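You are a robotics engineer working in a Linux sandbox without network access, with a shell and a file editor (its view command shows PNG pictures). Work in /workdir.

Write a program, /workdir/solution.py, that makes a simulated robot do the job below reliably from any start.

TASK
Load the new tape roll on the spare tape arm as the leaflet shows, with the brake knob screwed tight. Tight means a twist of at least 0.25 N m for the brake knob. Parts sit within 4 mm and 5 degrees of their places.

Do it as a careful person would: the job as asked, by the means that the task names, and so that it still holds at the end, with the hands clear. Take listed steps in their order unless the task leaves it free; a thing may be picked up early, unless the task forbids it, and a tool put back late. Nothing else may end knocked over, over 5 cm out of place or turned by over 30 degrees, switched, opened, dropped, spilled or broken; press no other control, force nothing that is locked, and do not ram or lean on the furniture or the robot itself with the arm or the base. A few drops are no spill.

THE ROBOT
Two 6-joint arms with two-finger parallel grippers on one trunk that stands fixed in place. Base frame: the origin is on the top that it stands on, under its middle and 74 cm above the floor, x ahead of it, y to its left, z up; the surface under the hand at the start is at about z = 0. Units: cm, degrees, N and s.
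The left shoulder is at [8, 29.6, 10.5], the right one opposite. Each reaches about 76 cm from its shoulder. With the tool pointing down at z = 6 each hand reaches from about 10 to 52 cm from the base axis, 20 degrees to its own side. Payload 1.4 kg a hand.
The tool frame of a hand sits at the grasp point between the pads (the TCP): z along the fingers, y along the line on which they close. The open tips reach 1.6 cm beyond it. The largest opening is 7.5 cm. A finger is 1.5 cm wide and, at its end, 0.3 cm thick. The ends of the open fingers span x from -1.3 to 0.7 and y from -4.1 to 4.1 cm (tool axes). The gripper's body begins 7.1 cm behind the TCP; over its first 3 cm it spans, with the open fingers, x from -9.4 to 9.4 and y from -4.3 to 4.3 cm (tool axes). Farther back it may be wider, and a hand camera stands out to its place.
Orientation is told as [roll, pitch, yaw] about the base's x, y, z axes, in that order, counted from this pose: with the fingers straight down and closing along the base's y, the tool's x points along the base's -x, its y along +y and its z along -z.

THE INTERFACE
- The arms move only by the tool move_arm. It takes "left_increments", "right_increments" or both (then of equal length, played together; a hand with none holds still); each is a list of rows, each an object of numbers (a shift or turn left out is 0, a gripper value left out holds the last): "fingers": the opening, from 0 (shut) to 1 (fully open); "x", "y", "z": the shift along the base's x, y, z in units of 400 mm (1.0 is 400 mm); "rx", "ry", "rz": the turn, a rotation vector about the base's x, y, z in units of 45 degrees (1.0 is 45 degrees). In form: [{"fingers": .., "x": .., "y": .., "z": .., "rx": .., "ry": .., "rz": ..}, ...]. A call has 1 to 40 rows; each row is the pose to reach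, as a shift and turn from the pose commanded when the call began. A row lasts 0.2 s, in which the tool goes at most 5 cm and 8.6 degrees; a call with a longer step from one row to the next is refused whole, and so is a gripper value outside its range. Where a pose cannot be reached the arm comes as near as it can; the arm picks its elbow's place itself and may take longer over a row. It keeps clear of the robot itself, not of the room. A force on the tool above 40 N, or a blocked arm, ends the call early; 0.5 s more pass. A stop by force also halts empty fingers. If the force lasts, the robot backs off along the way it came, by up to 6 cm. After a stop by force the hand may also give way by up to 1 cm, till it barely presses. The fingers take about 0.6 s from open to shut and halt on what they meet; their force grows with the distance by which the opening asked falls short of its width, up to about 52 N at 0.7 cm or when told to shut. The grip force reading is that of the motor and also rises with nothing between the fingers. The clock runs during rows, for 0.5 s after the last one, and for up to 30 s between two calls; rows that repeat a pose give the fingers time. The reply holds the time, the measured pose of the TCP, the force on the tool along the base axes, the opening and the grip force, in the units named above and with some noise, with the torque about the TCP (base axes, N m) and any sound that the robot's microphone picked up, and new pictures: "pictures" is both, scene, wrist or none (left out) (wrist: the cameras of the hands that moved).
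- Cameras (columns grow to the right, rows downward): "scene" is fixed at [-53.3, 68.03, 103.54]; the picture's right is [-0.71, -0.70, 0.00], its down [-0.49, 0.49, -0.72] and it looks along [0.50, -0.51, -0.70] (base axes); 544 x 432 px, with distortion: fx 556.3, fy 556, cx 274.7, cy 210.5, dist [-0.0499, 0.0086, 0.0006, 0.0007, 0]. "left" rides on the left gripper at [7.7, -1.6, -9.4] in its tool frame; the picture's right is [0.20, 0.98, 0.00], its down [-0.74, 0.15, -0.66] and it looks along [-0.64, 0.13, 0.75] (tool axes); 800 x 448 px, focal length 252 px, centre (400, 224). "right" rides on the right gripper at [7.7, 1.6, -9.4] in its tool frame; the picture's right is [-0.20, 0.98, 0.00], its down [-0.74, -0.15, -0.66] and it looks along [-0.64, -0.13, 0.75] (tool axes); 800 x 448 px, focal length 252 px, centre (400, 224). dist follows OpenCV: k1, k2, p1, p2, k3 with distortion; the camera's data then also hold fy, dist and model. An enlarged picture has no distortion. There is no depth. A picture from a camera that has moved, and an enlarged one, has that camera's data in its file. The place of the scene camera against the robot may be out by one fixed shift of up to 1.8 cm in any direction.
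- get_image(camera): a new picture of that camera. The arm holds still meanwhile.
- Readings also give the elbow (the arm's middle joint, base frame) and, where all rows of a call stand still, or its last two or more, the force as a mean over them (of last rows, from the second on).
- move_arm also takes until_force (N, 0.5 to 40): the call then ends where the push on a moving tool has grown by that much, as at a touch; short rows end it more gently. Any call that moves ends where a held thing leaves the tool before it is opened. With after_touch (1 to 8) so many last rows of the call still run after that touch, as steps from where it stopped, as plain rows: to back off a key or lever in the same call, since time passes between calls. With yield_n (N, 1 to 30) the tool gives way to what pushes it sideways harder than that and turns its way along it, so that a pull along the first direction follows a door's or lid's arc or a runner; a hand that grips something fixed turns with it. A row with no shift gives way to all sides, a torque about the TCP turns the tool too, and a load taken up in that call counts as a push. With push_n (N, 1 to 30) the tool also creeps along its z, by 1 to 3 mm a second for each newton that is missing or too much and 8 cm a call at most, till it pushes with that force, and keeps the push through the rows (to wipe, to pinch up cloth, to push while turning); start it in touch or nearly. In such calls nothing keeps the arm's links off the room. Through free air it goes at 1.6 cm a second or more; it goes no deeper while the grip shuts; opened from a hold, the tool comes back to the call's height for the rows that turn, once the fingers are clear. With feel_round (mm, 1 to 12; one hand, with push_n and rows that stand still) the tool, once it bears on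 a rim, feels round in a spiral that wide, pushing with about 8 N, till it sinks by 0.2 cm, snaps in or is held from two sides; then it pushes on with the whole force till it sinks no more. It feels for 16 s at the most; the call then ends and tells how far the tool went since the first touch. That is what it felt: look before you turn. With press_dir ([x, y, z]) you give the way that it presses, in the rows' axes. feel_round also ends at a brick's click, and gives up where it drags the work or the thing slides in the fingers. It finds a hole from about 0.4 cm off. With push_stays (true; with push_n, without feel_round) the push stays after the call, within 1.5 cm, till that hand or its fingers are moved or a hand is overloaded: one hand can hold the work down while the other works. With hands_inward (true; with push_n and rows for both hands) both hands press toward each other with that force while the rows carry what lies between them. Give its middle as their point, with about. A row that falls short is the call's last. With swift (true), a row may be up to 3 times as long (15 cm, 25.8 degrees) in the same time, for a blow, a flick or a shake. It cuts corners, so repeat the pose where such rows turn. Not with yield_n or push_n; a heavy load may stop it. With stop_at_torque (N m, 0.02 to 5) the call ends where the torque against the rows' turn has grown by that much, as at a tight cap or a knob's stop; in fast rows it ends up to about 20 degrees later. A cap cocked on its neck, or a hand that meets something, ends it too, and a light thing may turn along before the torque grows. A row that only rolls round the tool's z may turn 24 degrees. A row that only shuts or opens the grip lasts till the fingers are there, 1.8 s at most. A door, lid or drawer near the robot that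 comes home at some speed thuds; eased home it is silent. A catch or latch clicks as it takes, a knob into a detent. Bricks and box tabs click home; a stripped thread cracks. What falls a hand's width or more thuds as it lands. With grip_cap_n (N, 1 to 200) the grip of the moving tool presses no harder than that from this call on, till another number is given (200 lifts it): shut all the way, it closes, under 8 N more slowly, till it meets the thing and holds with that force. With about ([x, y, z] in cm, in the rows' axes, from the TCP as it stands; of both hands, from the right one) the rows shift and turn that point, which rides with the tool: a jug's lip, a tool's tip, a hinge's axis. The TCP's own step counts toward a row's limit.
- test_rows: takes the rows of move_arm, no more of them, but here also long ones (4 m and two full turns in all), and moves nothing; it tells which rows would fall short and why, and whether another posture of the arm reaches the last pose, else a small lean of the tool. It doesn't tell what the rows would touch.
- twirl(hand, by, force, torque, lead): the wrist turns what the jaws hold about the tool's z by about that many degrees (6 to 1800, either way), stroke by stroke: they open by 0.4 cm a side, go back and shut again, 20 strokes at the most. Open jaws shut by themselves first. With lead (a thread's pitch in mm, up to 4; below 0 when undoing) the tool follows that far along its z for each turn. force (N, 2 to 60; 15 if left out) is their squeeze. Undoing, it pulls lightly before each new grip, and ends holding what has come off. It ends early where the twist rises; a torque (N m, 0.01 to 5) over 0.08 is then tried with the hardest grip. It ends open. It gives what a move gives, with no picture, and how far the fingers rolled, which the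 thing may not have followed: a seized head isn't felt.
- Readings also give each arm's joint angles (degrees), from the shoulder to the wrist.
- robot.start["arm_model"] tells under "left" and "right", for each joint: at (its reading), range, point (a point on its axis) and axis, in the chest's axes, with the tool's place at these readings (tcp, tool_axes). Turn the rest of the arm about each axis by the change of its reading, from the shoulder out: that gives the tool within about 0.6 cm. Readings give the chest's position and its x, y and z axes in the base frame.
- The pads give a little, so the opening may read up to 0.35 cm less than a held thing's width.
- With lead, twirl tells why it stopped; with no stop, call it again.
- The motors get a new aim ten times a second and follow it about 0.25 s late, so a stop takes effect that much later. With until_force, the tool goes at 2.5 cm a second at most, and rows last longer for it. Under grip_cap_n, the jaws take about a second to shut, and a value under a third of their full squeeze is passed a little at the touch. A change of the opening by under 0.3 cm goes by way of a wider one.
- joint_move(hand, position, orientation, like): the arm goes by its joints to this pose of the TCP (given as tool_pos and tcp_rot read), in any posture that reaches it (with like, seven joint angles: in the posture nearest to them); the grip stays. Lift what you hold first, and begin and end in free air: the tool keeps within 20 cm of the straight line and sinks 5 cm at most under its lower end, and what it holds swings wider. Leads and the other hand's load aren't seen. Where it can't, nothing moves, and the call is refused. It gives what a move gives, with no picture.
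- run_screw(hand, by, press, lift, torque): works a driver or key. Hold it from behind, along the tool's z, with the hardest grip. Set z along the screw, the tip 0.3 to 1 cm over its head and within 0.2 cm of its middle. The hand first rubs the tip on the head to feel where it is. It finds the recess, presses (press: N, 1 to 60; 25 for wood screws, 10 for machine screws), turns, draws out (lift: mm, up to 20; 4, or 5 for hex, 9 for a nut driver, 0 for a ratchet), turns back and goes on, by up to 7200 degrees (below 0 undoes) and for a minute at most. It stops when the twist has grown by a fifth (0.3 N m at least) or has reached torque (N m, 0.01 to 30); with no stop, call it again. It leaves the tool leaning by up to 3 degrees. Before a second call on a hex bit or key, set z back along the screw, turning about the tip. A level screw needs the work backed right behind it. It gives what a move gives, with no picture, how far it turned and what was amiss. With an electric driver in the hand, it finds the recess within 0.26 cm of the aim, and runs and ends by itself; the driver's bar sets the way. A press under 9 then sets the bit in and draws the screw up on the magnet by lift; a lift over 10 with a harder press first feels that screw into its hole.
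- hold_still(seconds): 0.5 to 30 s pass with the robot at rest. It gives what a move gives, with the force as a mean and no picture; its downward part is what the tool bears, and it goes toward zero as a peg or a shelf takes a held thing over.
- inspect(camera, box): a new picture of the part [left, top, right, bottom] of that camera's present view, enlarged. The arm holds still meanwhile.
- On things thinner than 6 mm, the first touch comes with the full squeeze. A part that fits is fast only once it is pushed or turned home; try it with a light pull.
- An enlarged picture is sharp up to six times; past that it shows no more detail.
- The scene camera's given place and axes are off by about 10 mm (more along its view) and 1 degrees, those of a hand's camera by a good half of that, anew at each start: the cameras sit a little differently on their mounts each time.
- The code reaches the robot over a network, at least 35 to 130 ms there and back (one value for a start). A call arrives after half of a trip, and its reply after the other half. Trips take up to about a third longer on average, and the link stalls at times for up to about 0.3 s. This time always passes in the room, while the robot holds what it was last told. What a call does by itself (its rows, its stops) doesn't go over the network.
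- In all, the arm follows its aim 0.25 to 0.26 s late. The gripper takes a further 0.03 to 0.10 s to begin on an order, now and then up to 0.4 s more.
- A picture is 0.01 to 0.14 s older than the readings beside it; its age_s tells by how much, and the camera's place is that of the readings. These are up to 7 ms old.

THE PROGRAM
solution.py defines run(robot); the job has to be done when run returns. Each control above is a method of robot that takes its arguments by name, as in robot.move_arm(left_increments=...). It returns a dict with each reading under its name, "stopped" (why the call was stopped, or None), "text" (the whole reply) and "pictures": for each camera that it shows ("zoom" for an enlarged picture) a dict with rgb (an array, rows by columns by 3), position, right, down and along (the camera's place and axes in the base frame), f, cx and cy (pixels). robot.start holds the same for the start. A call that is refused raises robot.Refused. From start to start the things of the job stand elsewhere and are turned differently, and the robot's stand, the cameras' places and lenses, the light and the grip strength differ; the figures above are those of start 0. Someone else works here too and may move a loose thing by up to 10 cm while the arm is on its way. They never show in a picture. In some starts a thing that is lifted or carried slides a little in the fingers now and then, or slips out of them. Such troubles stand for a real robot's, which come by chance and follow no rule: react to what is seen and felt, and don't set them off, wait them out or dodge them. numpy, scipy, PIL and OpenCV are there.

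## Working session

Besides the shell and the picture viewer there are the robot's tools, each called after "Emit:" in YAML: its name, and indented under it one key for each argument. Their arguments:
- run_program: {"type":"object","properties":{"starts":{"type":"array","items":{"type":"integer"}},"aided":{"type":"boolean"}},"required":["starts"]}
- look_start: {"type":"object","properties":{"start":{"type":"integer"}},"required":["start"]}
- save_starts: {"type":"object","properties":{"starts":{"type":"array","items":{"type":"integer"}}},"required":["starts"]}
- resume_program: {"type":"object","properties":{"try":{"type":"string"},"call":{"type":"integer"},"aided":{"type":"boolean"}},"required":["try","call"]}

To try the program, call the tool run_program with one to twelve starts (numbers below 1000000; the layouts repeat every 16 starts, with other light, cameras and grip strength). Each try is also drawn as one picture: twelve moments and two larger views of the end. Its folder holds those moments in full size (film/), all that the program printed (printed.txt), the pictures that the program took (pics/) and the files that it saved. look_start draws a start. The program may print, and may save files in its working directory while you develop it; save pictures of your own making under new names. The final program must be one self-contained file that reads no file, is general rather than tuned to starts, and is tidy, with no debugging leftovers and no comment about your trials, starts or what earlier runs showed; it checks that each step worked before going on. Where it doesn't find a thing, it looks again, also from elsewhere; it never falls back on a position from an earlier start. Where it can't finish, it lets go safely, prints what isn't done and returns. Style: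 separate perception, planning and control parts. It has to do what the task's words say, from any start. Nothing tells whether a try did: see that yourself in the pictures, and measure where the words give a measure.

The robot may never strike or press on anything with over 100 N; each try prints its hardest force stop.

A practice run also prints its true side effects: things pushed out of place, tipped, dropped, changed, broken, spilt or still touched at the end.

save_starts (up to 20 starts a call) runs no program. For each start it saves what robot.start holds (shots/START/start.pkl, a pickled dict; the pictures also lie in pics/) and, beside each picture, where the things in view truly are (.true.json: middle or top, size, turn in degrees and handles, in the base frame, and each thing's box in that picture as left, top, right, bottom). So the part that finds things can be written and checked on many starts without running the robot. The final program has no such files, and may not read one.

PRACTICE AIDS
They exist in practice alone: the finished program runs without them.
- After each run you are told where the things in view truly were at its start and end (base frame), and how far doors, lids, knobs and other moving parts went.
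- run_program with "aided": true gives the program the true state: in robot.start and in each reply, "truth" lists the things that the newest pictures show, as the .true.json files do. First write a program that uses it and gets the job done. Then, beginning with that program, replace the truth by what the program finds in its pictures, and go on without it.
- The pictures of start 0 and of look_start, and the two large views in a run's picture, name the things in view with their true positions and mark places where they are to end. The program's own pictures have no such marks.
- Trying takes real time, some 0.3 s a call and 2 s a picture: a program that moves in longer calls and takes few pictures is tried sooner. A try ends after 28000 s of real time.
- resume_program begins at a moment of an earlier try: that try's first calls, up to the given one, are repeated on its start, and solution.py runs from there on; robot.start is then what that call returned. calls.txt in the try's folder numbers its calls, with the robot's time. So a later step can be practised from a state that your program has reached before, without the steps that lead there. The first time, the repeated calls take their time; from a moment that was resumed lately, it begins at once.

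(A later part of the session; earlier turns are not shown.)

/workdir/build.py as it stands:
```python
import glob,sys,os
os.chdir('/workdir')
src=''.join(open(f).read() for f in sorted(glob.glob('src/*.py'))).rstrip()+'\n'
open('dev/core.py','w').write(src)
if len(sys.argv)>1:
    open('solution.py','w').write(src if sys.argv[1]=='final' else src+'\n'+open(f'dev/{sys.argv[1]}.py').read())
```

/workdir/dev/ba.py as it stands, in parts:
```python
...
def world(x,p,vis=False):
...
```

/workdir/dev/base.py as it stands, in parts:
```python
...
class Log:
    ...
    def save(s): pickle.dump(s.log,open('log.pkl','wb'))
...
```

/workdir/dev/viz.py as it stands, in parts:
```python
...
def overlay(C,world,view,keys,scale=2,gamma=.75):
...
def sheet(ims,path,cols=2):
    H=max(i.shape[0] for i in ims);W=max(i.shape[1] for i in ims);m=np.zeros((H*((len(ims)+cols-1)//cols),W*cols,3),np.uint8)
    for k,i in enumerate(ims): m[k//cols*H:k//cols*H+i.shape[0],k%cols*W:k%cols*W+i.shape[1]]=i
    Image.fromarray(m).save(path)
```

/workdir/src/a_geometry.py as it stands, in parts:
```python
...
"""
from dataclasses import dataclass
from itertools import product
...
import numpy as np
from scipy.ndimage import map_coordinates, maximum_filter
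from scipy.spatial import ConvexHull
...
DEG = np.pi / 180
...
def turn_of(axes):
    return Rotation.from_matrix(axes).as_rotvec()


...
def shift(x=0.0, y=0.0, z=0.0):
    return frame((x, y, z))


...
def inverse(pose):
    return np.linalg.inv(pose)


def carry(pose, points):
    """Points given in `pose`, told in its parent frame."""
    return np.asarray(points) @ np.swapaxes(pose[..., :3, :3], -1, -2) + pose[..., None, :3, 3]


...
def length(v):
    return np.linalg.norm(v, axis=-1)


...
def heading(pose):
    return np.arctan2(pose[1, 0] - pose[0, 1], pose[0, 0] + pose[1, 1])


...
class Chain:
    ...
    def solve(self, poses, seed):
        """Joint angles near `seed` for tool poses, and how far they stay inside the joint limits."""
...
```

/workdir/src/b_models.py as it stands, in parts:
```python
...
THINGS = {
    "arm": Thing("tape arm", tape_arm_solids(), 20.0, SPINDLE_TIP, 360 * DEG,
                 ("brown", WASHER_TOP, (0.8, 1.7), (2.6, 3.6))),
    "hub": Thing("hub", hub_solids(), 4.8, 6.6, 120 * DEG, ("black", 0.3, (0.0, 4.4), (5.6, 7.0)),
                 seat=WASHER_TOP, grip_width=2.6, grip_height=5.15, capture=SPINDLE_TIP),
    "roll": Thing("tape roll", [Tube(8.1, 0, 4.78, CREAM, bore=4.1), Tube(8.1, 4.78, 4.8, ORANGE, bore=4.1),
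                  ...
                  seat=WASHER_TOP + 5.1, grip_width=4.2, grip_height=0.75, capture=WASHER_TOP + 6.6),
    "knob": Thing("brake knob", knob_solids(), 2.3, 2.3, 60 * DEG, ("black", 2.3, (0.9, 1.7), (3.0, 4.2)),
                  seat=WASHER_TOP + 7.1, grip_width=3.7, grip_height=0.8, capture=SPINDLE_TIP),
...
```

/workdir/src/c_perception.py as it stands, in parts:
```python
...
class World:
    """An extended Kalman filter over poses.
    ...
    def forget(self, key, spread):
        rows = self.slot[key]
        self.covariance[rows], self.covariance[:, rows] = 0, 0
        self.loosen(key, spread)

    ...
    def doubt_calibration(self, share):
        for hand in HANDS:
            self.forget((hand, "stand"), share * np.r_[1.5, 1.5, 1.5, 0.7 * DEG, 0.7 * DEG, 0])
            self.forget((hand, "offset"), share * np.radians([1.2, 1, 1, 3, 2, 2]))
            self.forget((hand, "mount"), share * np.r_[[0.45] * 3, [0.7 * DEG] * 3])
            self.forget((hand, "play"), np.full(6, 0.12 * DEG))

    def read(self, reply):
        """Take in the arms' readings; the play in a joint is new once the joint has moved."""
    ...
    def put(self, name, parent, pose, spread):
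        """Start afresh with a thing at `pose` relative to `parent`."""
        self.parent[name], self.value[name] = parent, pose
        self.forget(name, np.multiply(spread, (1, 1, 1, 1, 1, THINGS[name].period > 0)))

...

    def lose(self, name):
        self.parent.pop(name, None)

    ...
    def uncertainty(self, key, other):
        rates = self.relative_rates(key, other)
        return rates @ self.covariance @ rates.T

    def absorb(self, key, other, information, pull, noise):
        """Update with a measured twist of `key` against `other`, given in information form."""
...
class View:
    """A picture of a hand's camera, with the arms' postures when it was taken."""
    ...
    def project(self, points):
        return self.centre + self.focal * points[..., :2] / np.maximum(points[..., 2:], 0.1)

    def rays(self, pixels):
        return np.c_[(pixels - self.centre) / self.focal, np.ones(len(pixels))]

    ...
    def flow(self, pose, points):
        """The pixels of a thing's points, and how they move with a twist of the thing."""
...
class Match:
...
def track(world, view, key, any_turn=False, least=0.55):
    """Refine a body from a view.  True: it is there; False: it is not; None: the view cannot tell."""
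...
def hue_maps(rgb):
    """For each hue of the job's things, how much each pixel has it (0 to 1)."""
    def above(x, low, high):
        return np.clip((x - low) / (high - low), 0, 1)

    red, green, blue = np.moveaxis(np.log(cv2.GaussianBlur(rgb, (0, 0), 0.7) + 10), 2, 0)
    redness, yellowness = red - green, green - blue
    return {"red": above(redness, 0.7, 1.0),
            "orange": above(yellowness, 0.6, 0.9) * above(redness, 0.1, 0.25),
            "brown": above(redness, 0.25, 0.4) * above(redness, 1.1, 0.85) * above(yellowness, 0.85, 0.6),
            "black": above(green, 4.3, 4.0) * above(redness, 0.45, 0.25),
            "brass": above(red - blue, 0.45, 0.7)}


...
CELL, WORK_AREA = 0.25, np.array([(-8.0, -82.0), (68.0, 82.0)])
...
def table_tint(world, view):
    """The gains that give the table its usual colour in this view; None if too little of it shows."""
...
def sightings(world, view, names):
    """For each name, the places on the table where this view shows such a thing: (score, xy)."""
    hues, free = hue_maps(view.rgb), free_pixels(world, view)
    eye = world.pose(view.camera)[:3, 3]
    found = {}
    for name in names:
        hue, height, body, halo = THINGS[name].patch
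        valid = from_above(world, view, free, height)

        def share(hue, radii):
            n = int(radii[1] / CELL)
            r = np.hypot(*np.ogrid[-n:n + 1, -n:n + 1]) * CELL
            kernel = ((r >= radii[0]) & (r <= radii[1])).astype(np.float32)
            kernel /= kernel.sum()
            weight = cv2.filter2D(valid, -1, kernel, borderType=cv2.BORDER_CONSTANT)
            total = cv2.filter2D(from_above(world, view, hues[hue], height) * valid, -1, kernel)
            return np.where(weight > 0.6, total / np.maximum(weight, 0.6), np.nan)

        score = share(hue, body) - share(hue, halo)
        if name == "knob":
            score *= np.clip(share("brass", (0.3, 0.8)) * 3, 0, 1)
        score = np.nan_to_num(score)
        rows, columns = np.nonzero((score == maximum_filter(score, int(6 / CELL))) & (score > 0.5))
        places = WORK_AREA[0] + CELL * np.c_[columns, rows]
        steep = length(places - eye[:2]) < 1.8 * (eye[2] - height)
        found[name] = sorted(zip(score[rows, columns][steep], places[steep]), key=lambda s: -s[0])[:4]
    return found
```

```bash
cd /workdir; python - <<'EOF'
s=open('src/c_perception.py').read()
s=s.replace('''"brown": above(redness, 0.25, 0.4) * above(redness, 1.1, 0.85) * above(yellowness, 0.85, 0.6),''','''"brown": (above(redness, 0.25, 0.4) * above(redness, 1.1, 0.85) * above(yellowness, 0.85, 0.6)
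                      * above(yellowness, 0.05, 0.2)),''')
s=s.replace('''    """For each name, the places on the table where this view shows such a thing: (score, xy)."""''','''    """Where a view shows what may be the named things, standing on the table: (score, name, pixel)."""''')
s=s.replace('''    eye = world.pose(view.camera)[:3, 3]
    found = {}
''','''    camera = world.pose(view.camera)
    found = []
''')
s=s.replace('''(score > 0.5))
        places = WORK_AREA[0] + CELL * np.c_[columns, rows]
        steep = length(places - eye[:2]) < 1.8 * (eye[2] - height)
        found[name] = sorted(zip(score[rows, columns][steep], places[steep]), key=lambda s: -s[0])[:4]
    return found
''','''(score > 0.4))
        for row, column in zip(rows, columns):
            place = np.r_[WORK_AREA[0] + CELL * np.array([column, row]), height]
            if length((place - camera[:3, 3])[:2]) < 2.5 * (camera[2, 3] - height):
                found.append((score[row, column], name, view.project(carry(inverse(camera), [place]))[0]))
    return found


def pin(world, view, name, pixel):
    """Update with the pixel at which a thing's patch was sighted, if it fits what is known."""
    pose = inverse(world.pose(view.camera)) @ world.pose(name)
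    patch = np.array([(0, 0, THINGS[name].patch[1])])
    (expected,), (flow,) = view.flow(pose, patch)
    blur = 0.6 * view.focal / length(pose[:3, 3])
    miss = pixel - expected
    spread = flow @ world.uncertainty(name, view.camera) @ flow.T + blur ** 2 * np.eye(2)
    if pose[2, 3] > 3 and miss @ np.linalg.solve(spread, miss) < 16:
        world.absorb(name, view.camera, flow.T @ flow / blur ** 2, flow.T @ miss / blur ** 2, np.zeros((6, 6)))


def locate(world, views, names):
    """Find things on the table afresh.  A sighting counts once the thing's outline fits there."""
    seen = []
    for view in views:
        world.read(view.reply)
        seen += [(*sighting, view) for sighting in sightings(world, view, names)]
    seen.sort(key=lambda sighting: -sighting[0])
    for name in names:
        world.lose(name)
        own = [(pixel, view) for _, what, pixel, view in seen if what == name]
        for pixel, view in own[:6]:
            world.read(view.reply)
            before = world.save()
            camera = world.pose(view.camera)
            ray = camera[:3, :3] @ view.rays(pixel[None])[0]
            x, y, _ = camera[:3, 3] + ray * (THINGS[name].patch[1] - camera[2, 3]) / ray[2]
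            world.put(name, None, shift(x, y), (10, 10, 0.01, 0.1 * DEG, 0.1 * DEG, 0))
            pin(world, view, name, pixel)
            if track(world, view, name, any_turn=True, least=0.6):
                break
            world.restore(before)
        for pixel, view in own * (name in world.parent):
            world.read(view.reply)
            pin(world, view, name, pixel)
    world.read(views[-1].reply)
    return [name for name in names if name not in world.parent]


def calibrate(world, views):
    """Fit the arms to views of the whole table, starting from what the sightings gave."""
    for share in (0.5, 0.25):
        world.doubt_calibration(share)
        for name in world.parent:
            world.forget(name, (2 * share, 2 * share, 0.01, 0.1 * DEG, 0.1 * DEG, 3 * DEG * (THINGS[name].period > 0)))
        for view in views:
            world.read(view.reply)
            for key in (view.hand, *world.parent):
                track(world, view, key)
            view.slopes.clear()
''')
s=s.replace('''    def lose(self, name):''','''    def save(self):
        return deepcopy((self.value, self.parent, self.covariance))

    def restore(self, saved):
        self.value, self.parent, self.covariance = saved

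    def lose(self, name):''')
open('src/c_perception.py','w').write(s)
s=open('src/a_geometry.py').read()
s=s.replace('from dataclasses import','from copy import deepcopy\nfrom dataclasses import').replace('map_coordinates, ','')
open('src/a_geometry.py','w').write(s)
s=open('src/b_models.py').read()
s=s.replace('("black", 2.3, (0.9, 1.7), (3.0, 4.2))','("black", 2.3, (1.05, 1.7), (3.2, 4.4))')
open('src/b_models.py','w').write(s)
EOF
python build.py; cd dev; cat > t_cal.py <<'EOF'
import pickle,time,numpy as np,core as C,viz,sys
np.set_printoptions(precision=2,suppress=True,linewidth=170)
mo=C.match_outline;LOG=[]
def m2(w,v,k,*a):
    m=mo(w,v,k,*a);LOG.append((k,m and (m.count,round(float(m.quality),2))));return m
C.match_outline=m2
def show(w,st):
    for n in w.parent: print('   ',n,w.pose(n)[:3,3],np.degrees(C.heading(w.pose(n))).round(1),end='')
    print()
    T={t['name'].split()[-1]:t for t in st['truth']};ns=[n for n in C.ORDER if n in w.parent]
    A=np.array([w.pose(n)[:2,3] for n in ns]+[w.pose('arm')[:2,3]]);B=np.array([T[n]['centre'][:2] for n in ns]+[[31,0]])
    a=(A-A.mean(0))@[1,1j];b=(B-B.mean(0))@[1,1j];r=(b*a.conj()).sum()/(abs(a)**2).sum();print('   scale',abs(r).round(4),'yaw',np.degrees(np.angle(r)).round(2),'res',abs(a*r/abs(r)-b))
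for run in sys.argv[1:]:
    L=pickle.load(open(f'../runs/{run}/log.pkl','rb'));st=L[0][2];w=C.World(st)
    print({t['name']:(t['centre'],t['yaw']) for t in st['truth']});V=[];O=[];t=time.time()
    for n,k,r in L[1:]:
        for h in C.HANDS:
            if h in r['pictures']:
                if r[h+'_joint angles'][5]<60:
                    w.read(r);v=C.View(h,r['pictures'][h],r);tint=C.table_tint(w,v)
                    v=C.View(h,r['pictures'][h],r,tint);C.track(w,v,h);V.append(v);v.slopes.clear()
                else: O.append((h,r))
    print('missing',C.locate(w,V,['roll','disc','arm','hub','knob']),time.time()-t);show(w,st);print(LOG);LOG.clear()
    C.calibrate(w,V);print(time.time()-t);show(w,st);print(LOG[len(LOG)//2:]);LOG.clear()
    for h in C.HANDS: print(h,np.degrees(w.value[h,'offset']),w.value[h,'stand'][:3,3],np.degrees(C.turn_of(w.value[h,'stand'][:3,:3])),w.value[h,'mount'][:3,3],np.degrees(np.sqrt(np.diag(w.covariance))[w.slot[h,'offset']]))
    ims=[]
    for v in (V[1],V[5]): w.read(v.reply);ims.append(viz.overlay(C,w,v,[v.hand,*w.parent]))
    for i,(h,r) in enumerate(O):
        w.read(r);v=C.View(h,r['pictures'][h],r,1.15);a=w.pose((h,'mount'));sd=np.sqrt(np.diag(w.uncertainty(h,'arm')))[:3]
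        for key in (h,*w.parent): C.track(w,v,key)
        D=C.inverse(a)@w.pose((h,'mount'));print(h,'corr',D[:3,3],np.degrees(C.turn_of(D[:3,:3])),sd,[x for x in LOG if x[1]]);LOG.clear()
    show(w,st)
    viz.sheet(ims,'../tmp/a.png',1)
EOF
time python t_cal.py 005_start4
```

```text
{'ribbed roll hub': ([33.3, 15.6, 3.3], 15.0), 'new sealer tape roll': ([34.4, 36.2, 2.4], 37.0), 'keeper disc': ([18.8, -18.5, 1.0], -4.0), 'brake knob': ([27.7, -6.9, 1.2], -25.0), 'leaflet': ([62.5, 18.9, 13.3], -93.0)}
missing [] 23.229254484176636
    roll [36.82 36.76 -0.  ] -0.0    disc [ 19.11 -18.83   0.  ] 0.0    arm [31.98 -0.5  -0.  ] -1.3    hub [34.65 15.3   0.  ] 12.9    knob [28.43 -7.22 -0.  ] 3.3
   scale 0.977 yaw 1.78 res [0.13 0.97 0.49 0.2  0.26]
[('left', (117, 0.68)), ('left', (117, 0.83)), ('left', (117, 0.9)), ('left', (117, 0.83)), ('right', (113, 0.94)), ('right', (113, 0.89)), ('right', (113, 0.92)), ('right', (113, 0.75)), ('roll', (164, 0.85)), ('disc', (85, 0.82)), ('arm', (186, 0.64)), ('arm', (186, 0.64)), ('arm', (186, 0.64)), ('arm', (183, 0.21)), ('arm', (215, 0.16)), ('arm', (215, 0.16)), ('arm', (213, 0.12)), ('arm', (210, 0.16)), ('arm', (244, 0.15)), ('arm', (215, 0.15)), ('arm', (213, 0.14)), ('arm', (212, 0.11)), ('arm', (214, 0.09)), ('arm', (185, 0.13)), ('arm', (172, 0.14)), ('arm', (151, 0.2)), ('arm', (146, 0.19)), ('arm', (126, 0.21)), ('arm', (122, 0.22)), ('arm', (122, 0.25)), ('arm', (121, 0.29)), ('arm', (126, 0.31)), ('arm', (136, 0.29)), ('arm', (153, 0.22)), ('arm', (144, 0.28)), ('arm', (158, 0.22)), ('arm', (167, 0.18)), ('arm', (170, 0.23)), ('arm', (192, 0.24)), ('arm', (186, 0.65)), ('hub', (82, 0.92)), ('hub', (78, 0.94)), ('hub', (78, 0.93)), ('hub', (82, 0.75)), ('hub', (76, 0.77)), ('hub', (75, 0.76)), ('hub', (76, 0.75)),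 ('hub', (75, 0.77)), ('hub', (77, 0.73)), ('hub', (75, 0.84)), ('knob', (63, 0.78)), ('knob', (62, 0.77)), ('knob', (63, 0.74)), ('knob', (63, 0.74)), ('knob', (62, 0.79))]
29.740262508392334
    roll [35.22 36.88  0.01] -0.0    disc [ 19.03 -18.27   0.  ] -0.0    arm [31.49  0.11  0.  ] -0.5    hub [33.93 15.94 -0.01] 16.5    knob [28.11 -6.76  0.  ] 4.3
   scale 0.9889 yaw 0.46 res [0.08 0.43 0.18 0.17 0.17]
[('left', (118, 0.69)), ('roll', (197, 0.87)), ('disc', None), ('arm', (185, 0.57)), ('hub', (74, 0.93)), ('knob', None), ('left', (106, 0.92)), ('roll', (285, 0.77)), ('disc', (69, 0.82)), ('arm', (272, 0.53)), ('hub', (40, 0.99)), ('knob', (61, 0.78)), ('left', (117, 0.9)), ('roll', None), ('disc', (85, 0.81)), ('arm', (287, 0.65)), ('hub', (78, 0.96)), ('knob', (89, 0.76)), ('left', (114, 0.85)), ('roll', None), ('disc', (93, 0.8)), ('arm', (220, 0.61)), ('hub', None), ('knob', (88, 0.78)), ('right', (113, 0.94)), ('roll', None), ('disc', (85, 0.78)), ('arm', (196, 0.52)), ('hub', (31, 0.95)), ('knob', (63, 0.69)), ('right', (113, 0.93)), ('roll', (57, 0.84)), ('disc', (41, 0.85)), ('arm', (264, 0.45)), ('hub', (77, 0.89)), ('knob', (80, 0.72)), ('right', (113, 0.92)), ('roll', (165, 0.83)), ('disc', None), ('arm', (291, 0.63)), ('hub', (78, 0.92)), ('knob', (128, 0.62)), ('right', (101, 0.81)), ('roll', (193, 0.86)), ('disc', None), ('arm', (179, 0.56)), ('hub', (32, 0.99)), ('knob', (71, 0.79))]
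left [ 0.59  1.67  0.25 -3.89  1.25  1.6 ] [-1.07  0.56  1.08] [ 0.29 -1.13  0.01] [ 7.77 -1.51 -8.95] [0.24 0.16 0.23 0.23 0.24 0.22]
right [-0.8   0.41  0.27  2.68 -1.33 -1.85] [1.1  0.31 0.33] [ 0.67 -0.47 -0.01] [ 7.91  1.63 -9.66] [0.24 0.15 0.23 0.24 0.22 0.23]
left corr [ 0.18 -0.01  0.01] [ 0.12  0.13 -1.14] [0.12 0.13 0.12] [('left', (108, 0.91)), ('roll', (175, 0.79)), ('disc', (60, 0.82)), ('arm', (284, 0.59)), ('hub', (61, 0.98)), ('knob', (66, 0.76))]
left corr [ 0.05 -0.21  0.02] [-0.22  0.14 -0.09] [0.11 0.09 0.1 ] [('left', (118, 0.93)), ('roll', (164, 0.72)), ('disc', (79, 0.93)), ('arm', (251, 0.56)), ('hub', (110, 0.88)), ('knob', (65, 0.75))]
left corr [ 0.01 -0.02 -0.11] [-0.07  0.33  0.22] [0.09 0.11 0.1 ] [('left', (113, 0.93)), ('roll', (39, 0.99)), ('arm', (165, 0.6)), ('hub', (108, 0.9))]
left corr [ 0.05  0.07 -0.12] [0.36 0.28 0.33] [0.11 0.1  0.12] [('left', (105, 0.94)), ('roll', (274, 0.72)), ('disc', (32, 0.97)), ('arm', (286, 0.53)), ('hub', (43, 0.98)), ('knob', (76, 0.79))]
left corr [0.06 0.06 0.2 ] [-0.13  0.17  0.06] [0.1  0.11 0.12] [('left', (117, 0.91)), ('roll', (30, 0.95)), ('disc', (32, 0.93)), ('arm', (289, 0.62)), ('hub', (93, 0.85)), ('knob', (129, 0.63))]
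left corr [ 0.13 -0.01 -0.01] [0.08 0.44 0.03] [0.09 0.09 0.09] [('left', (103, 0.93)), ('disc', (90, 0.94)), ('arm', (251, 0.51)), ('hub', (39, 0.79)), ('knob', (81, 0.79))]
left corr [-0.13 -0.05 -0.05] [ 0.07 -0.16  0.04] [0.09 0.08 0.08] [('left', (117, 0.91)), ('roll', (112, 0.77)), ('disc', (84, 0.91)), ('arm', (247, 0.52)), ('hub', (109, 0.9)), ('knob', (73, 0.8))]
left corr [-0.02 -0.05  0.01] [ 0.23  0.14 -0.06] [0.09 0.08 0.08] [('left', (113, 0.88)), ('roll', (114, 0.88)), ('arm', (258, 0.42)), ('hub', (104, 0.92)), ('knob', (56, 0.74))]
left corr [ 0.05 -0.01  0.05] [0.07 0.1  0.23] [0.1  0.09 0.09] [('left', (114, 0.94)), ('roll', (38, 0.99)), ('disc', (86, 0.94)), ('arm', (237, 0.54)), ('hub', (93, 0.82)), ('knob', (77, 0.76))]
left corr [0.   0.   0.05] [ 0.05  0.06 -0.13] [0.09 0.08 0.08] [('left', (117, 0.92)), ('roll', (193, 0.83)), ('disc', (71, 0.97)), ('arm', (260, 0.47)), ('hub', (102, 0.92)), ('knob', (84, 0.77))]
left corr [-0.02 -0.04 -0.07] [ 0.24 -0.03 -0.05] [0.09 0.07 0.07] [('left', (117, 0.93)), ('roll', (229, 0.84)), ('arm', (252, 0.46)), ('hub', (110, 0.88)), ('knob', (73, 0.69))]
left corr [-0.03 -0.06 -0.05] [-0.03  0.33 -0.24] [0.09 0.08 0.07] [('left', (117, 0.92)), ('roll', (118, 0.8)), ('disc', (84, 0.92)), ('arm', (252, 0.58)), ('hub', (112, 0.88)), ('knob', (66, 0.76))]
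left corr [ 0.14  0.01 -0.03] [-0.06  0.43  0.09] [0.09 0.08 0.08] [('left', (95, 0.83)), ('disc', (88, 0.95)), ('arm', (256, 0.48)), ('knob', (81, 0.79))]
left corr [ 0.09 -0.01 -0.03] [ 0.02 -0.02  0.14] [0.09 0.09 0.1 ] [('left', (88, 0.87)), ('disc', (96, 0.89)), ('arm', (31, 0.63)), ('knob', (113, 0.72))]
left corr [-0.01  0.02  0.03] [-0.17 -0.24  0.09] [0.08 0.07 0.07] [('left', (116, 0.87)), ('disc', (76, 0.91)), ('arm', (250, 0.51)), ('hub', (108, 0.84)), ('knob', (73, 0.8))]
left corr [-0.12 -0.07 -0.03] [ 0.09 -0.04  0.03] [0.09 0.09 0.09] [('left', (117, 0.85)), ('roll', (99, 0.86)), ('arm', (255, 0.45)), ('hub', (66, 0.89)), ('knob', (86, 0.72))]
left corr [0.14 0.02 0.02] [-0.05  0.36 -0.04] [0.09 0.09 0.09] [('left', (106, 0.94)), ('disc', (96, 0.92)), ('arm', (268, 0.43)), ('hub', (22, 0.97)), ('knob', (94, 0.79))]
left corr [0.03 0.02 0.07] [-0.11  0.07  0.  ] [0.08 0.07 0.07] [('left', (103, 0.88)), ('disc', (62, 0.96)), ('arm', (175, 0.35)), ('hub', (107, 0.86)), ('knob', (73, 0.82))]
left corr [-0.04 -0.04 -0.07] [ 0.12 -0.22 -0.12] [0.08 0.07 0.07] [('left', (115, 0.89)), ('disc', (76, 0.92)), ('arm', (238, 0.57)), ('hub', (110, 0.88)), ('knob', (71, 0.8))]
left corr [0.   0.02 0.07] [-0.09 -0.09  0.14] [0.08 0.09 0.1 ] [('left', (117, 0.94)), ('disc', (95, 0.9)), ('arm', (274, 0.4)), ('knob', (113, 0.79))]
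left corr [0.03 0.01 0.08] [ 0.01 -0.15  0.3 ] [0.09 0.08 0.08] [('left', (103, 0.88)), ('roll', (189, 0.71)), ('disc', (85, 0.93)), ('arm', (218, 0.52)), ('hub', (108, 0.89)), ('knob', (73, 0.78))]
left corr [ 0.02 -0.01  0.08] [0.05 0.17 0.09] [0.1  0.09 0.1 ] [('left', (112, 0.93)), ('roll', (186, 0.9)), ('disc', (76, 0.81)), ('arm', (264, 0.65)), ('hub', (107, 0.88)), ('knob', (92, 0.76))]
left corr [-0.    0.03  0.06] [-0.13 -0.1   0.06] [0.08 0.08 0.08] [('left', (114, 0.91)), ('disc', (89, 0.96)), ('arm', (240, 0.37)), ('hub', (101, 0.94)), ('knob', (100, 0.82))]
left corr [-0.03  0.    0.01] [ 0.01 -0.12 -0.  ] [0.08 0.09 0.09] [('left', (116, 0.95)), ('disc', (89, 0.94)), ('arm', (272, 0.44)), ('knob', (107, 0.78))]
left corr [0.04 0.03 0.09] [-0.12  0.19 -0.09] [0.08 0.08 0.08] [('left', (100, 0.89)), ('disc', (62, 0.96)), ('arm', (200, 0.44)), ('hub', (104, 0.85)), ('knob', (79, 0.84))]
left corr [ 0.01 -0.08 -0.14] [ 0.29 -0.14  0.19] [0.08 0.09 0.09] [('left', (117, 0.88)), ('roll', (129, 0.88)), ('arm', (111, 0.5)), ('hub', (100, 0.96))]
right corr [ 0.01 -0.09 -0.05] [ 0.03 -0.04 -0.03] [0.11 0.12 0.11] [('right', (113, 0.91)), ('roll', (169, 0.89)), ('disc', (107, 0.76)), ('arm', (265, 0.5)), ('hub', (89, 0.9)), ('knob', (77, 0.81))]
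right corr [ 0.07 -0.01  0.06] [-0.31 -0.17  0.06] [0.1  0.08 0.09] [('right', (106, 0.93)), ('roll', (158, 0.83)), ('disc', (51, 0.72)), ('arm', (245, 0.54)), ('hub', (80, 0.86)), ('knob', (80, 0.7))]
right corr [ 0.08  0.01 -0.02] [-0.28 -0.37  0.09] [0.08 0.1  0.1 ] [('right', (109, 0.93)), ('disc', (106, 0.77)), ('arm', (264, 0.58)), ('hub', (78, 0.89)), ('knob', (35, 0.56))]
right corr [0.04 0.01 0.02] [-0.16 -0.24  0.02] [0.1  0.1  0.11] [('right', (107, 0.94)), ('roll', (113, 0.83)), ('arm', (284, 0.53)), ('knob', (99, 0.63))]
right corr [-0.27 -0.06  0.03] [ 0.18 -0.6   0.29] [0.09 0.11 0.11] [('right', (98, 0.89)), ('roll', (79, 0.75)), ('arm', (270, 0.42)), ('hub', (83, 0.82)), ('knob', (148, 0.52))]
right corr [ 0.   -0.08  0.06] [ 0.26  0.02 -0.1 ] [0.09 0.09 0.09] [('right', (92, 0.93)), ('roll', (46, 0.87)), ('disc', (23, 0.97)), ('arm', (241, 0.45)), ('hub', (73, 0.92)), ('knob', (110, 0.82))]
right corr [0.09 0.02 0.1 ] [-0.15 -0.06 -0.11] [0.08 0.07 0.08] [('right', (103, 0.86)), ('roll', (175, 0.91)), ('disc', (30, 0.9)), ('arm', (214, 0.36)), ('hub', (105, 0.83)), ('knob', (112, 0.65))]
right corr [-0.04 -0.01  0.  ] [-0.02 -0.24  0.08] [0.08 0.08 0.08] [('right', (81, 0.94)), ('disc', (71, 0.72)), ('arm', (253, 0.47)), ('hub', (48, 0.87)), ('knob', (109, 0.69))]
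right corr [ 0.01 -0.02 -0.05] [ 0.1   0.14 -0.07] [0.09 0.08 0.09] [('right', (113, 0.93)), ('arm', (238, 0.38)), ('hub', (68, 0.88)), ('knob', (72, 0.5))]
right corr [-0.05 -0.01  0.01] [ 0.06 -0.28  0.01] [0.08 0.08 0.08] [('right', (102, 0.92)), ('roll', (176, 0.83)), ('disc', (29, 0.99)), ('arm', (241, 0.49)), ('hub', (102, 0.91)), ('knob', (113, 0.69))]
right corr [-0.05  0.01 -0.  ] [-0.05  0.2  -0.31] [0.08 0.07 0.07] [('right', (96, 0.89)), ('roll', (64, 0.89)), ('disc', (34, 0.91)), ('arm', (244, 0.52)), ('hub', (70, 0.87)), ('knob', (77, 0.64))]
right corr [-0.    0.    0.04] [-0.05  0.09 -0.2 ] [0.08 0.07 0.07] [('right', (110, 0.95)), ('roll', (168, 0.86)), ('disc', (69, 0.68)), ('arm', (235, 0.5)), ('hub', (100, 0.9)), ('knob', (82, 0.68))]
right corr [-0.   -0.06 -0.04] [ 0.24 -0.02 -0.06] [0.09 0.08 0.08] [('right', (92, 0.91)), ('roll', (31, 0.97)), ('disc', (36, 0.96)), ('arm', (226, 0.42)), ('hub', (77, 0.88)), ('knob', (108, 0.79))]
right corr [-0.02 -0.06 -0.01] [ 0.14  0.02 -0.31] [0.09 0.08 0.09] [('right', (97, 0.93)), ('roll', (223, 0.92)), ('disc', (33, 0.9)), ('arm', (295, 0.6)), ('hub', (103, 0.9)), ('knob', (118, 0.77))]
right corr [0.06 0.01 0.06] [-0.07  0.03 -0.  ] [0.07 0.07 0.07] [('right', (103, 0.95)), ('roll', (90, 0.92)), ('disc', (92, 0.76)), ('arm', (249, 0.46)), ('hub', (31, 0.99)), ('knob', (110, 0.77))]
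right corr [ 0.01 -0.    0.1 ] [-0.01 -0.13 -0.06] [0.08 0.08 0.08] [('right', (107, 0.94)), ('roll', (186, 0.86)), ('arm', (244, 0.5)), ('hub', (97, 0.78)), ('knob', (128, 0.6))]
right corr [-0.02 -0.02  0.08] [ 0.11 -0.16  0.07] [0.08 0.09 0.09] [('right', (104, 0.92)), ('roll', (123, 0.85)), ('arm', (254, 0.41)), ('hub', (114, 0.9)), ('knob', (118, 0.72))]
right corr [0.03 0.01 0.05] [0.06 0.02 0.13] [0.08 0.07 0.07] [('right', (91, 0.95)), ('disc', (49, 0.82)), ('arm', (233, 0.42)), ('hub', (63, 0.87)), ('knob', (109, 0.69))]
right corr [-0.01 -0.    0.02] [ 0.04  0.05 -0.14] [0.08 0.06 0.07] [('right', (107, 0.89)), ('roll', (51, 0.76)), ('disc', (68, 0.68)), ('arm', (208, 0.55)), ('hub', (105, 0.86)), ('knob', (104, 0.7))]
right corr [-0.   -0.01  0.04] [ 0.01  0.05 -0.12] [0.08 0.09 0.09] [('right', (108, 0.92)), ('roll', (216, 0.9)), ('arm', (273, 0.49)), ('hub', (111, 0.88)), ('knob', (138, 0.65))]
right corr [0.08 0.01 0.05] [-0.07  0.04  0.1 ] [0.08 0.07 0.07] [('right', (101, 0.9)), ('roll', (146, 0.86)), ('disc', (61, 0.71)), ('arm', (183, 0.46)), ('hub', (107, 0.82)), ('knob', (116, 0.67))]
right corr [-0.02 -0.06 -0.08] [ 0.08 -0.22  0.16] [0.09 0.09 0.1 ] [('right', (108, 0.95)), ('roll', (215, 0.91)), ('hub', (116, 0.85))]
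right corr [0.02 0.02 0.05] [-0.11  0.08 -0.06] [0.08 0.08 0.08] [('right', (95, 0.89)), ('disc', (23, 0.96)), ('arm', (197, 0.46)), ('hub', (118, 0.9)), ('knob', (127, 0.77))]
right corr [-0.02 -0.03  0.07] [ 0.03 -0.04 -0.19] [0.08 0.08 0.08] [('right', (113, 0.94)), ('roll', (214, 0.9)), ('arm', (274, 0.42)), ('hub', (115, 0.86)), ('knob', (151, 0.65))]
right corr [-0.03  0.02  0.06] [-0.12 -0.18  0.23] [0.08 0.07 0.08] [('right', (100, 0.86)), ('disc', (26, 0.97)), ('arm', (245, 0.39)), ('hub', (40, 0.96)), ('knob', (119, 0.68))]
right corr [-0.03  0.04  0.03] [-0.16 -0.07 -0.14] [0.08 0.08 0.08] [('right', (96, 0.91)), ('disc', (104, 0.75)), ('arm', (258, 0.59)), ('hub', (64, 0.87)), ('knob', (114, 0.74))]
    roll [35.11 36.7   0.01] 0.0    disc [ 18.98 -18.33   0.  ] -0.0    arm [31.36  0.12 -0.01] -0.4    hub [33.82 15.87 -0.01] 15.3    knob [28.02 -6.77  0.01] 4.7
   scale 0.9916 yaw 0.44 res [0.07 0.31 0.16 0.12 0.11]
real	0m52.934s
user	0m45.103s
sys	0m10.965s
```

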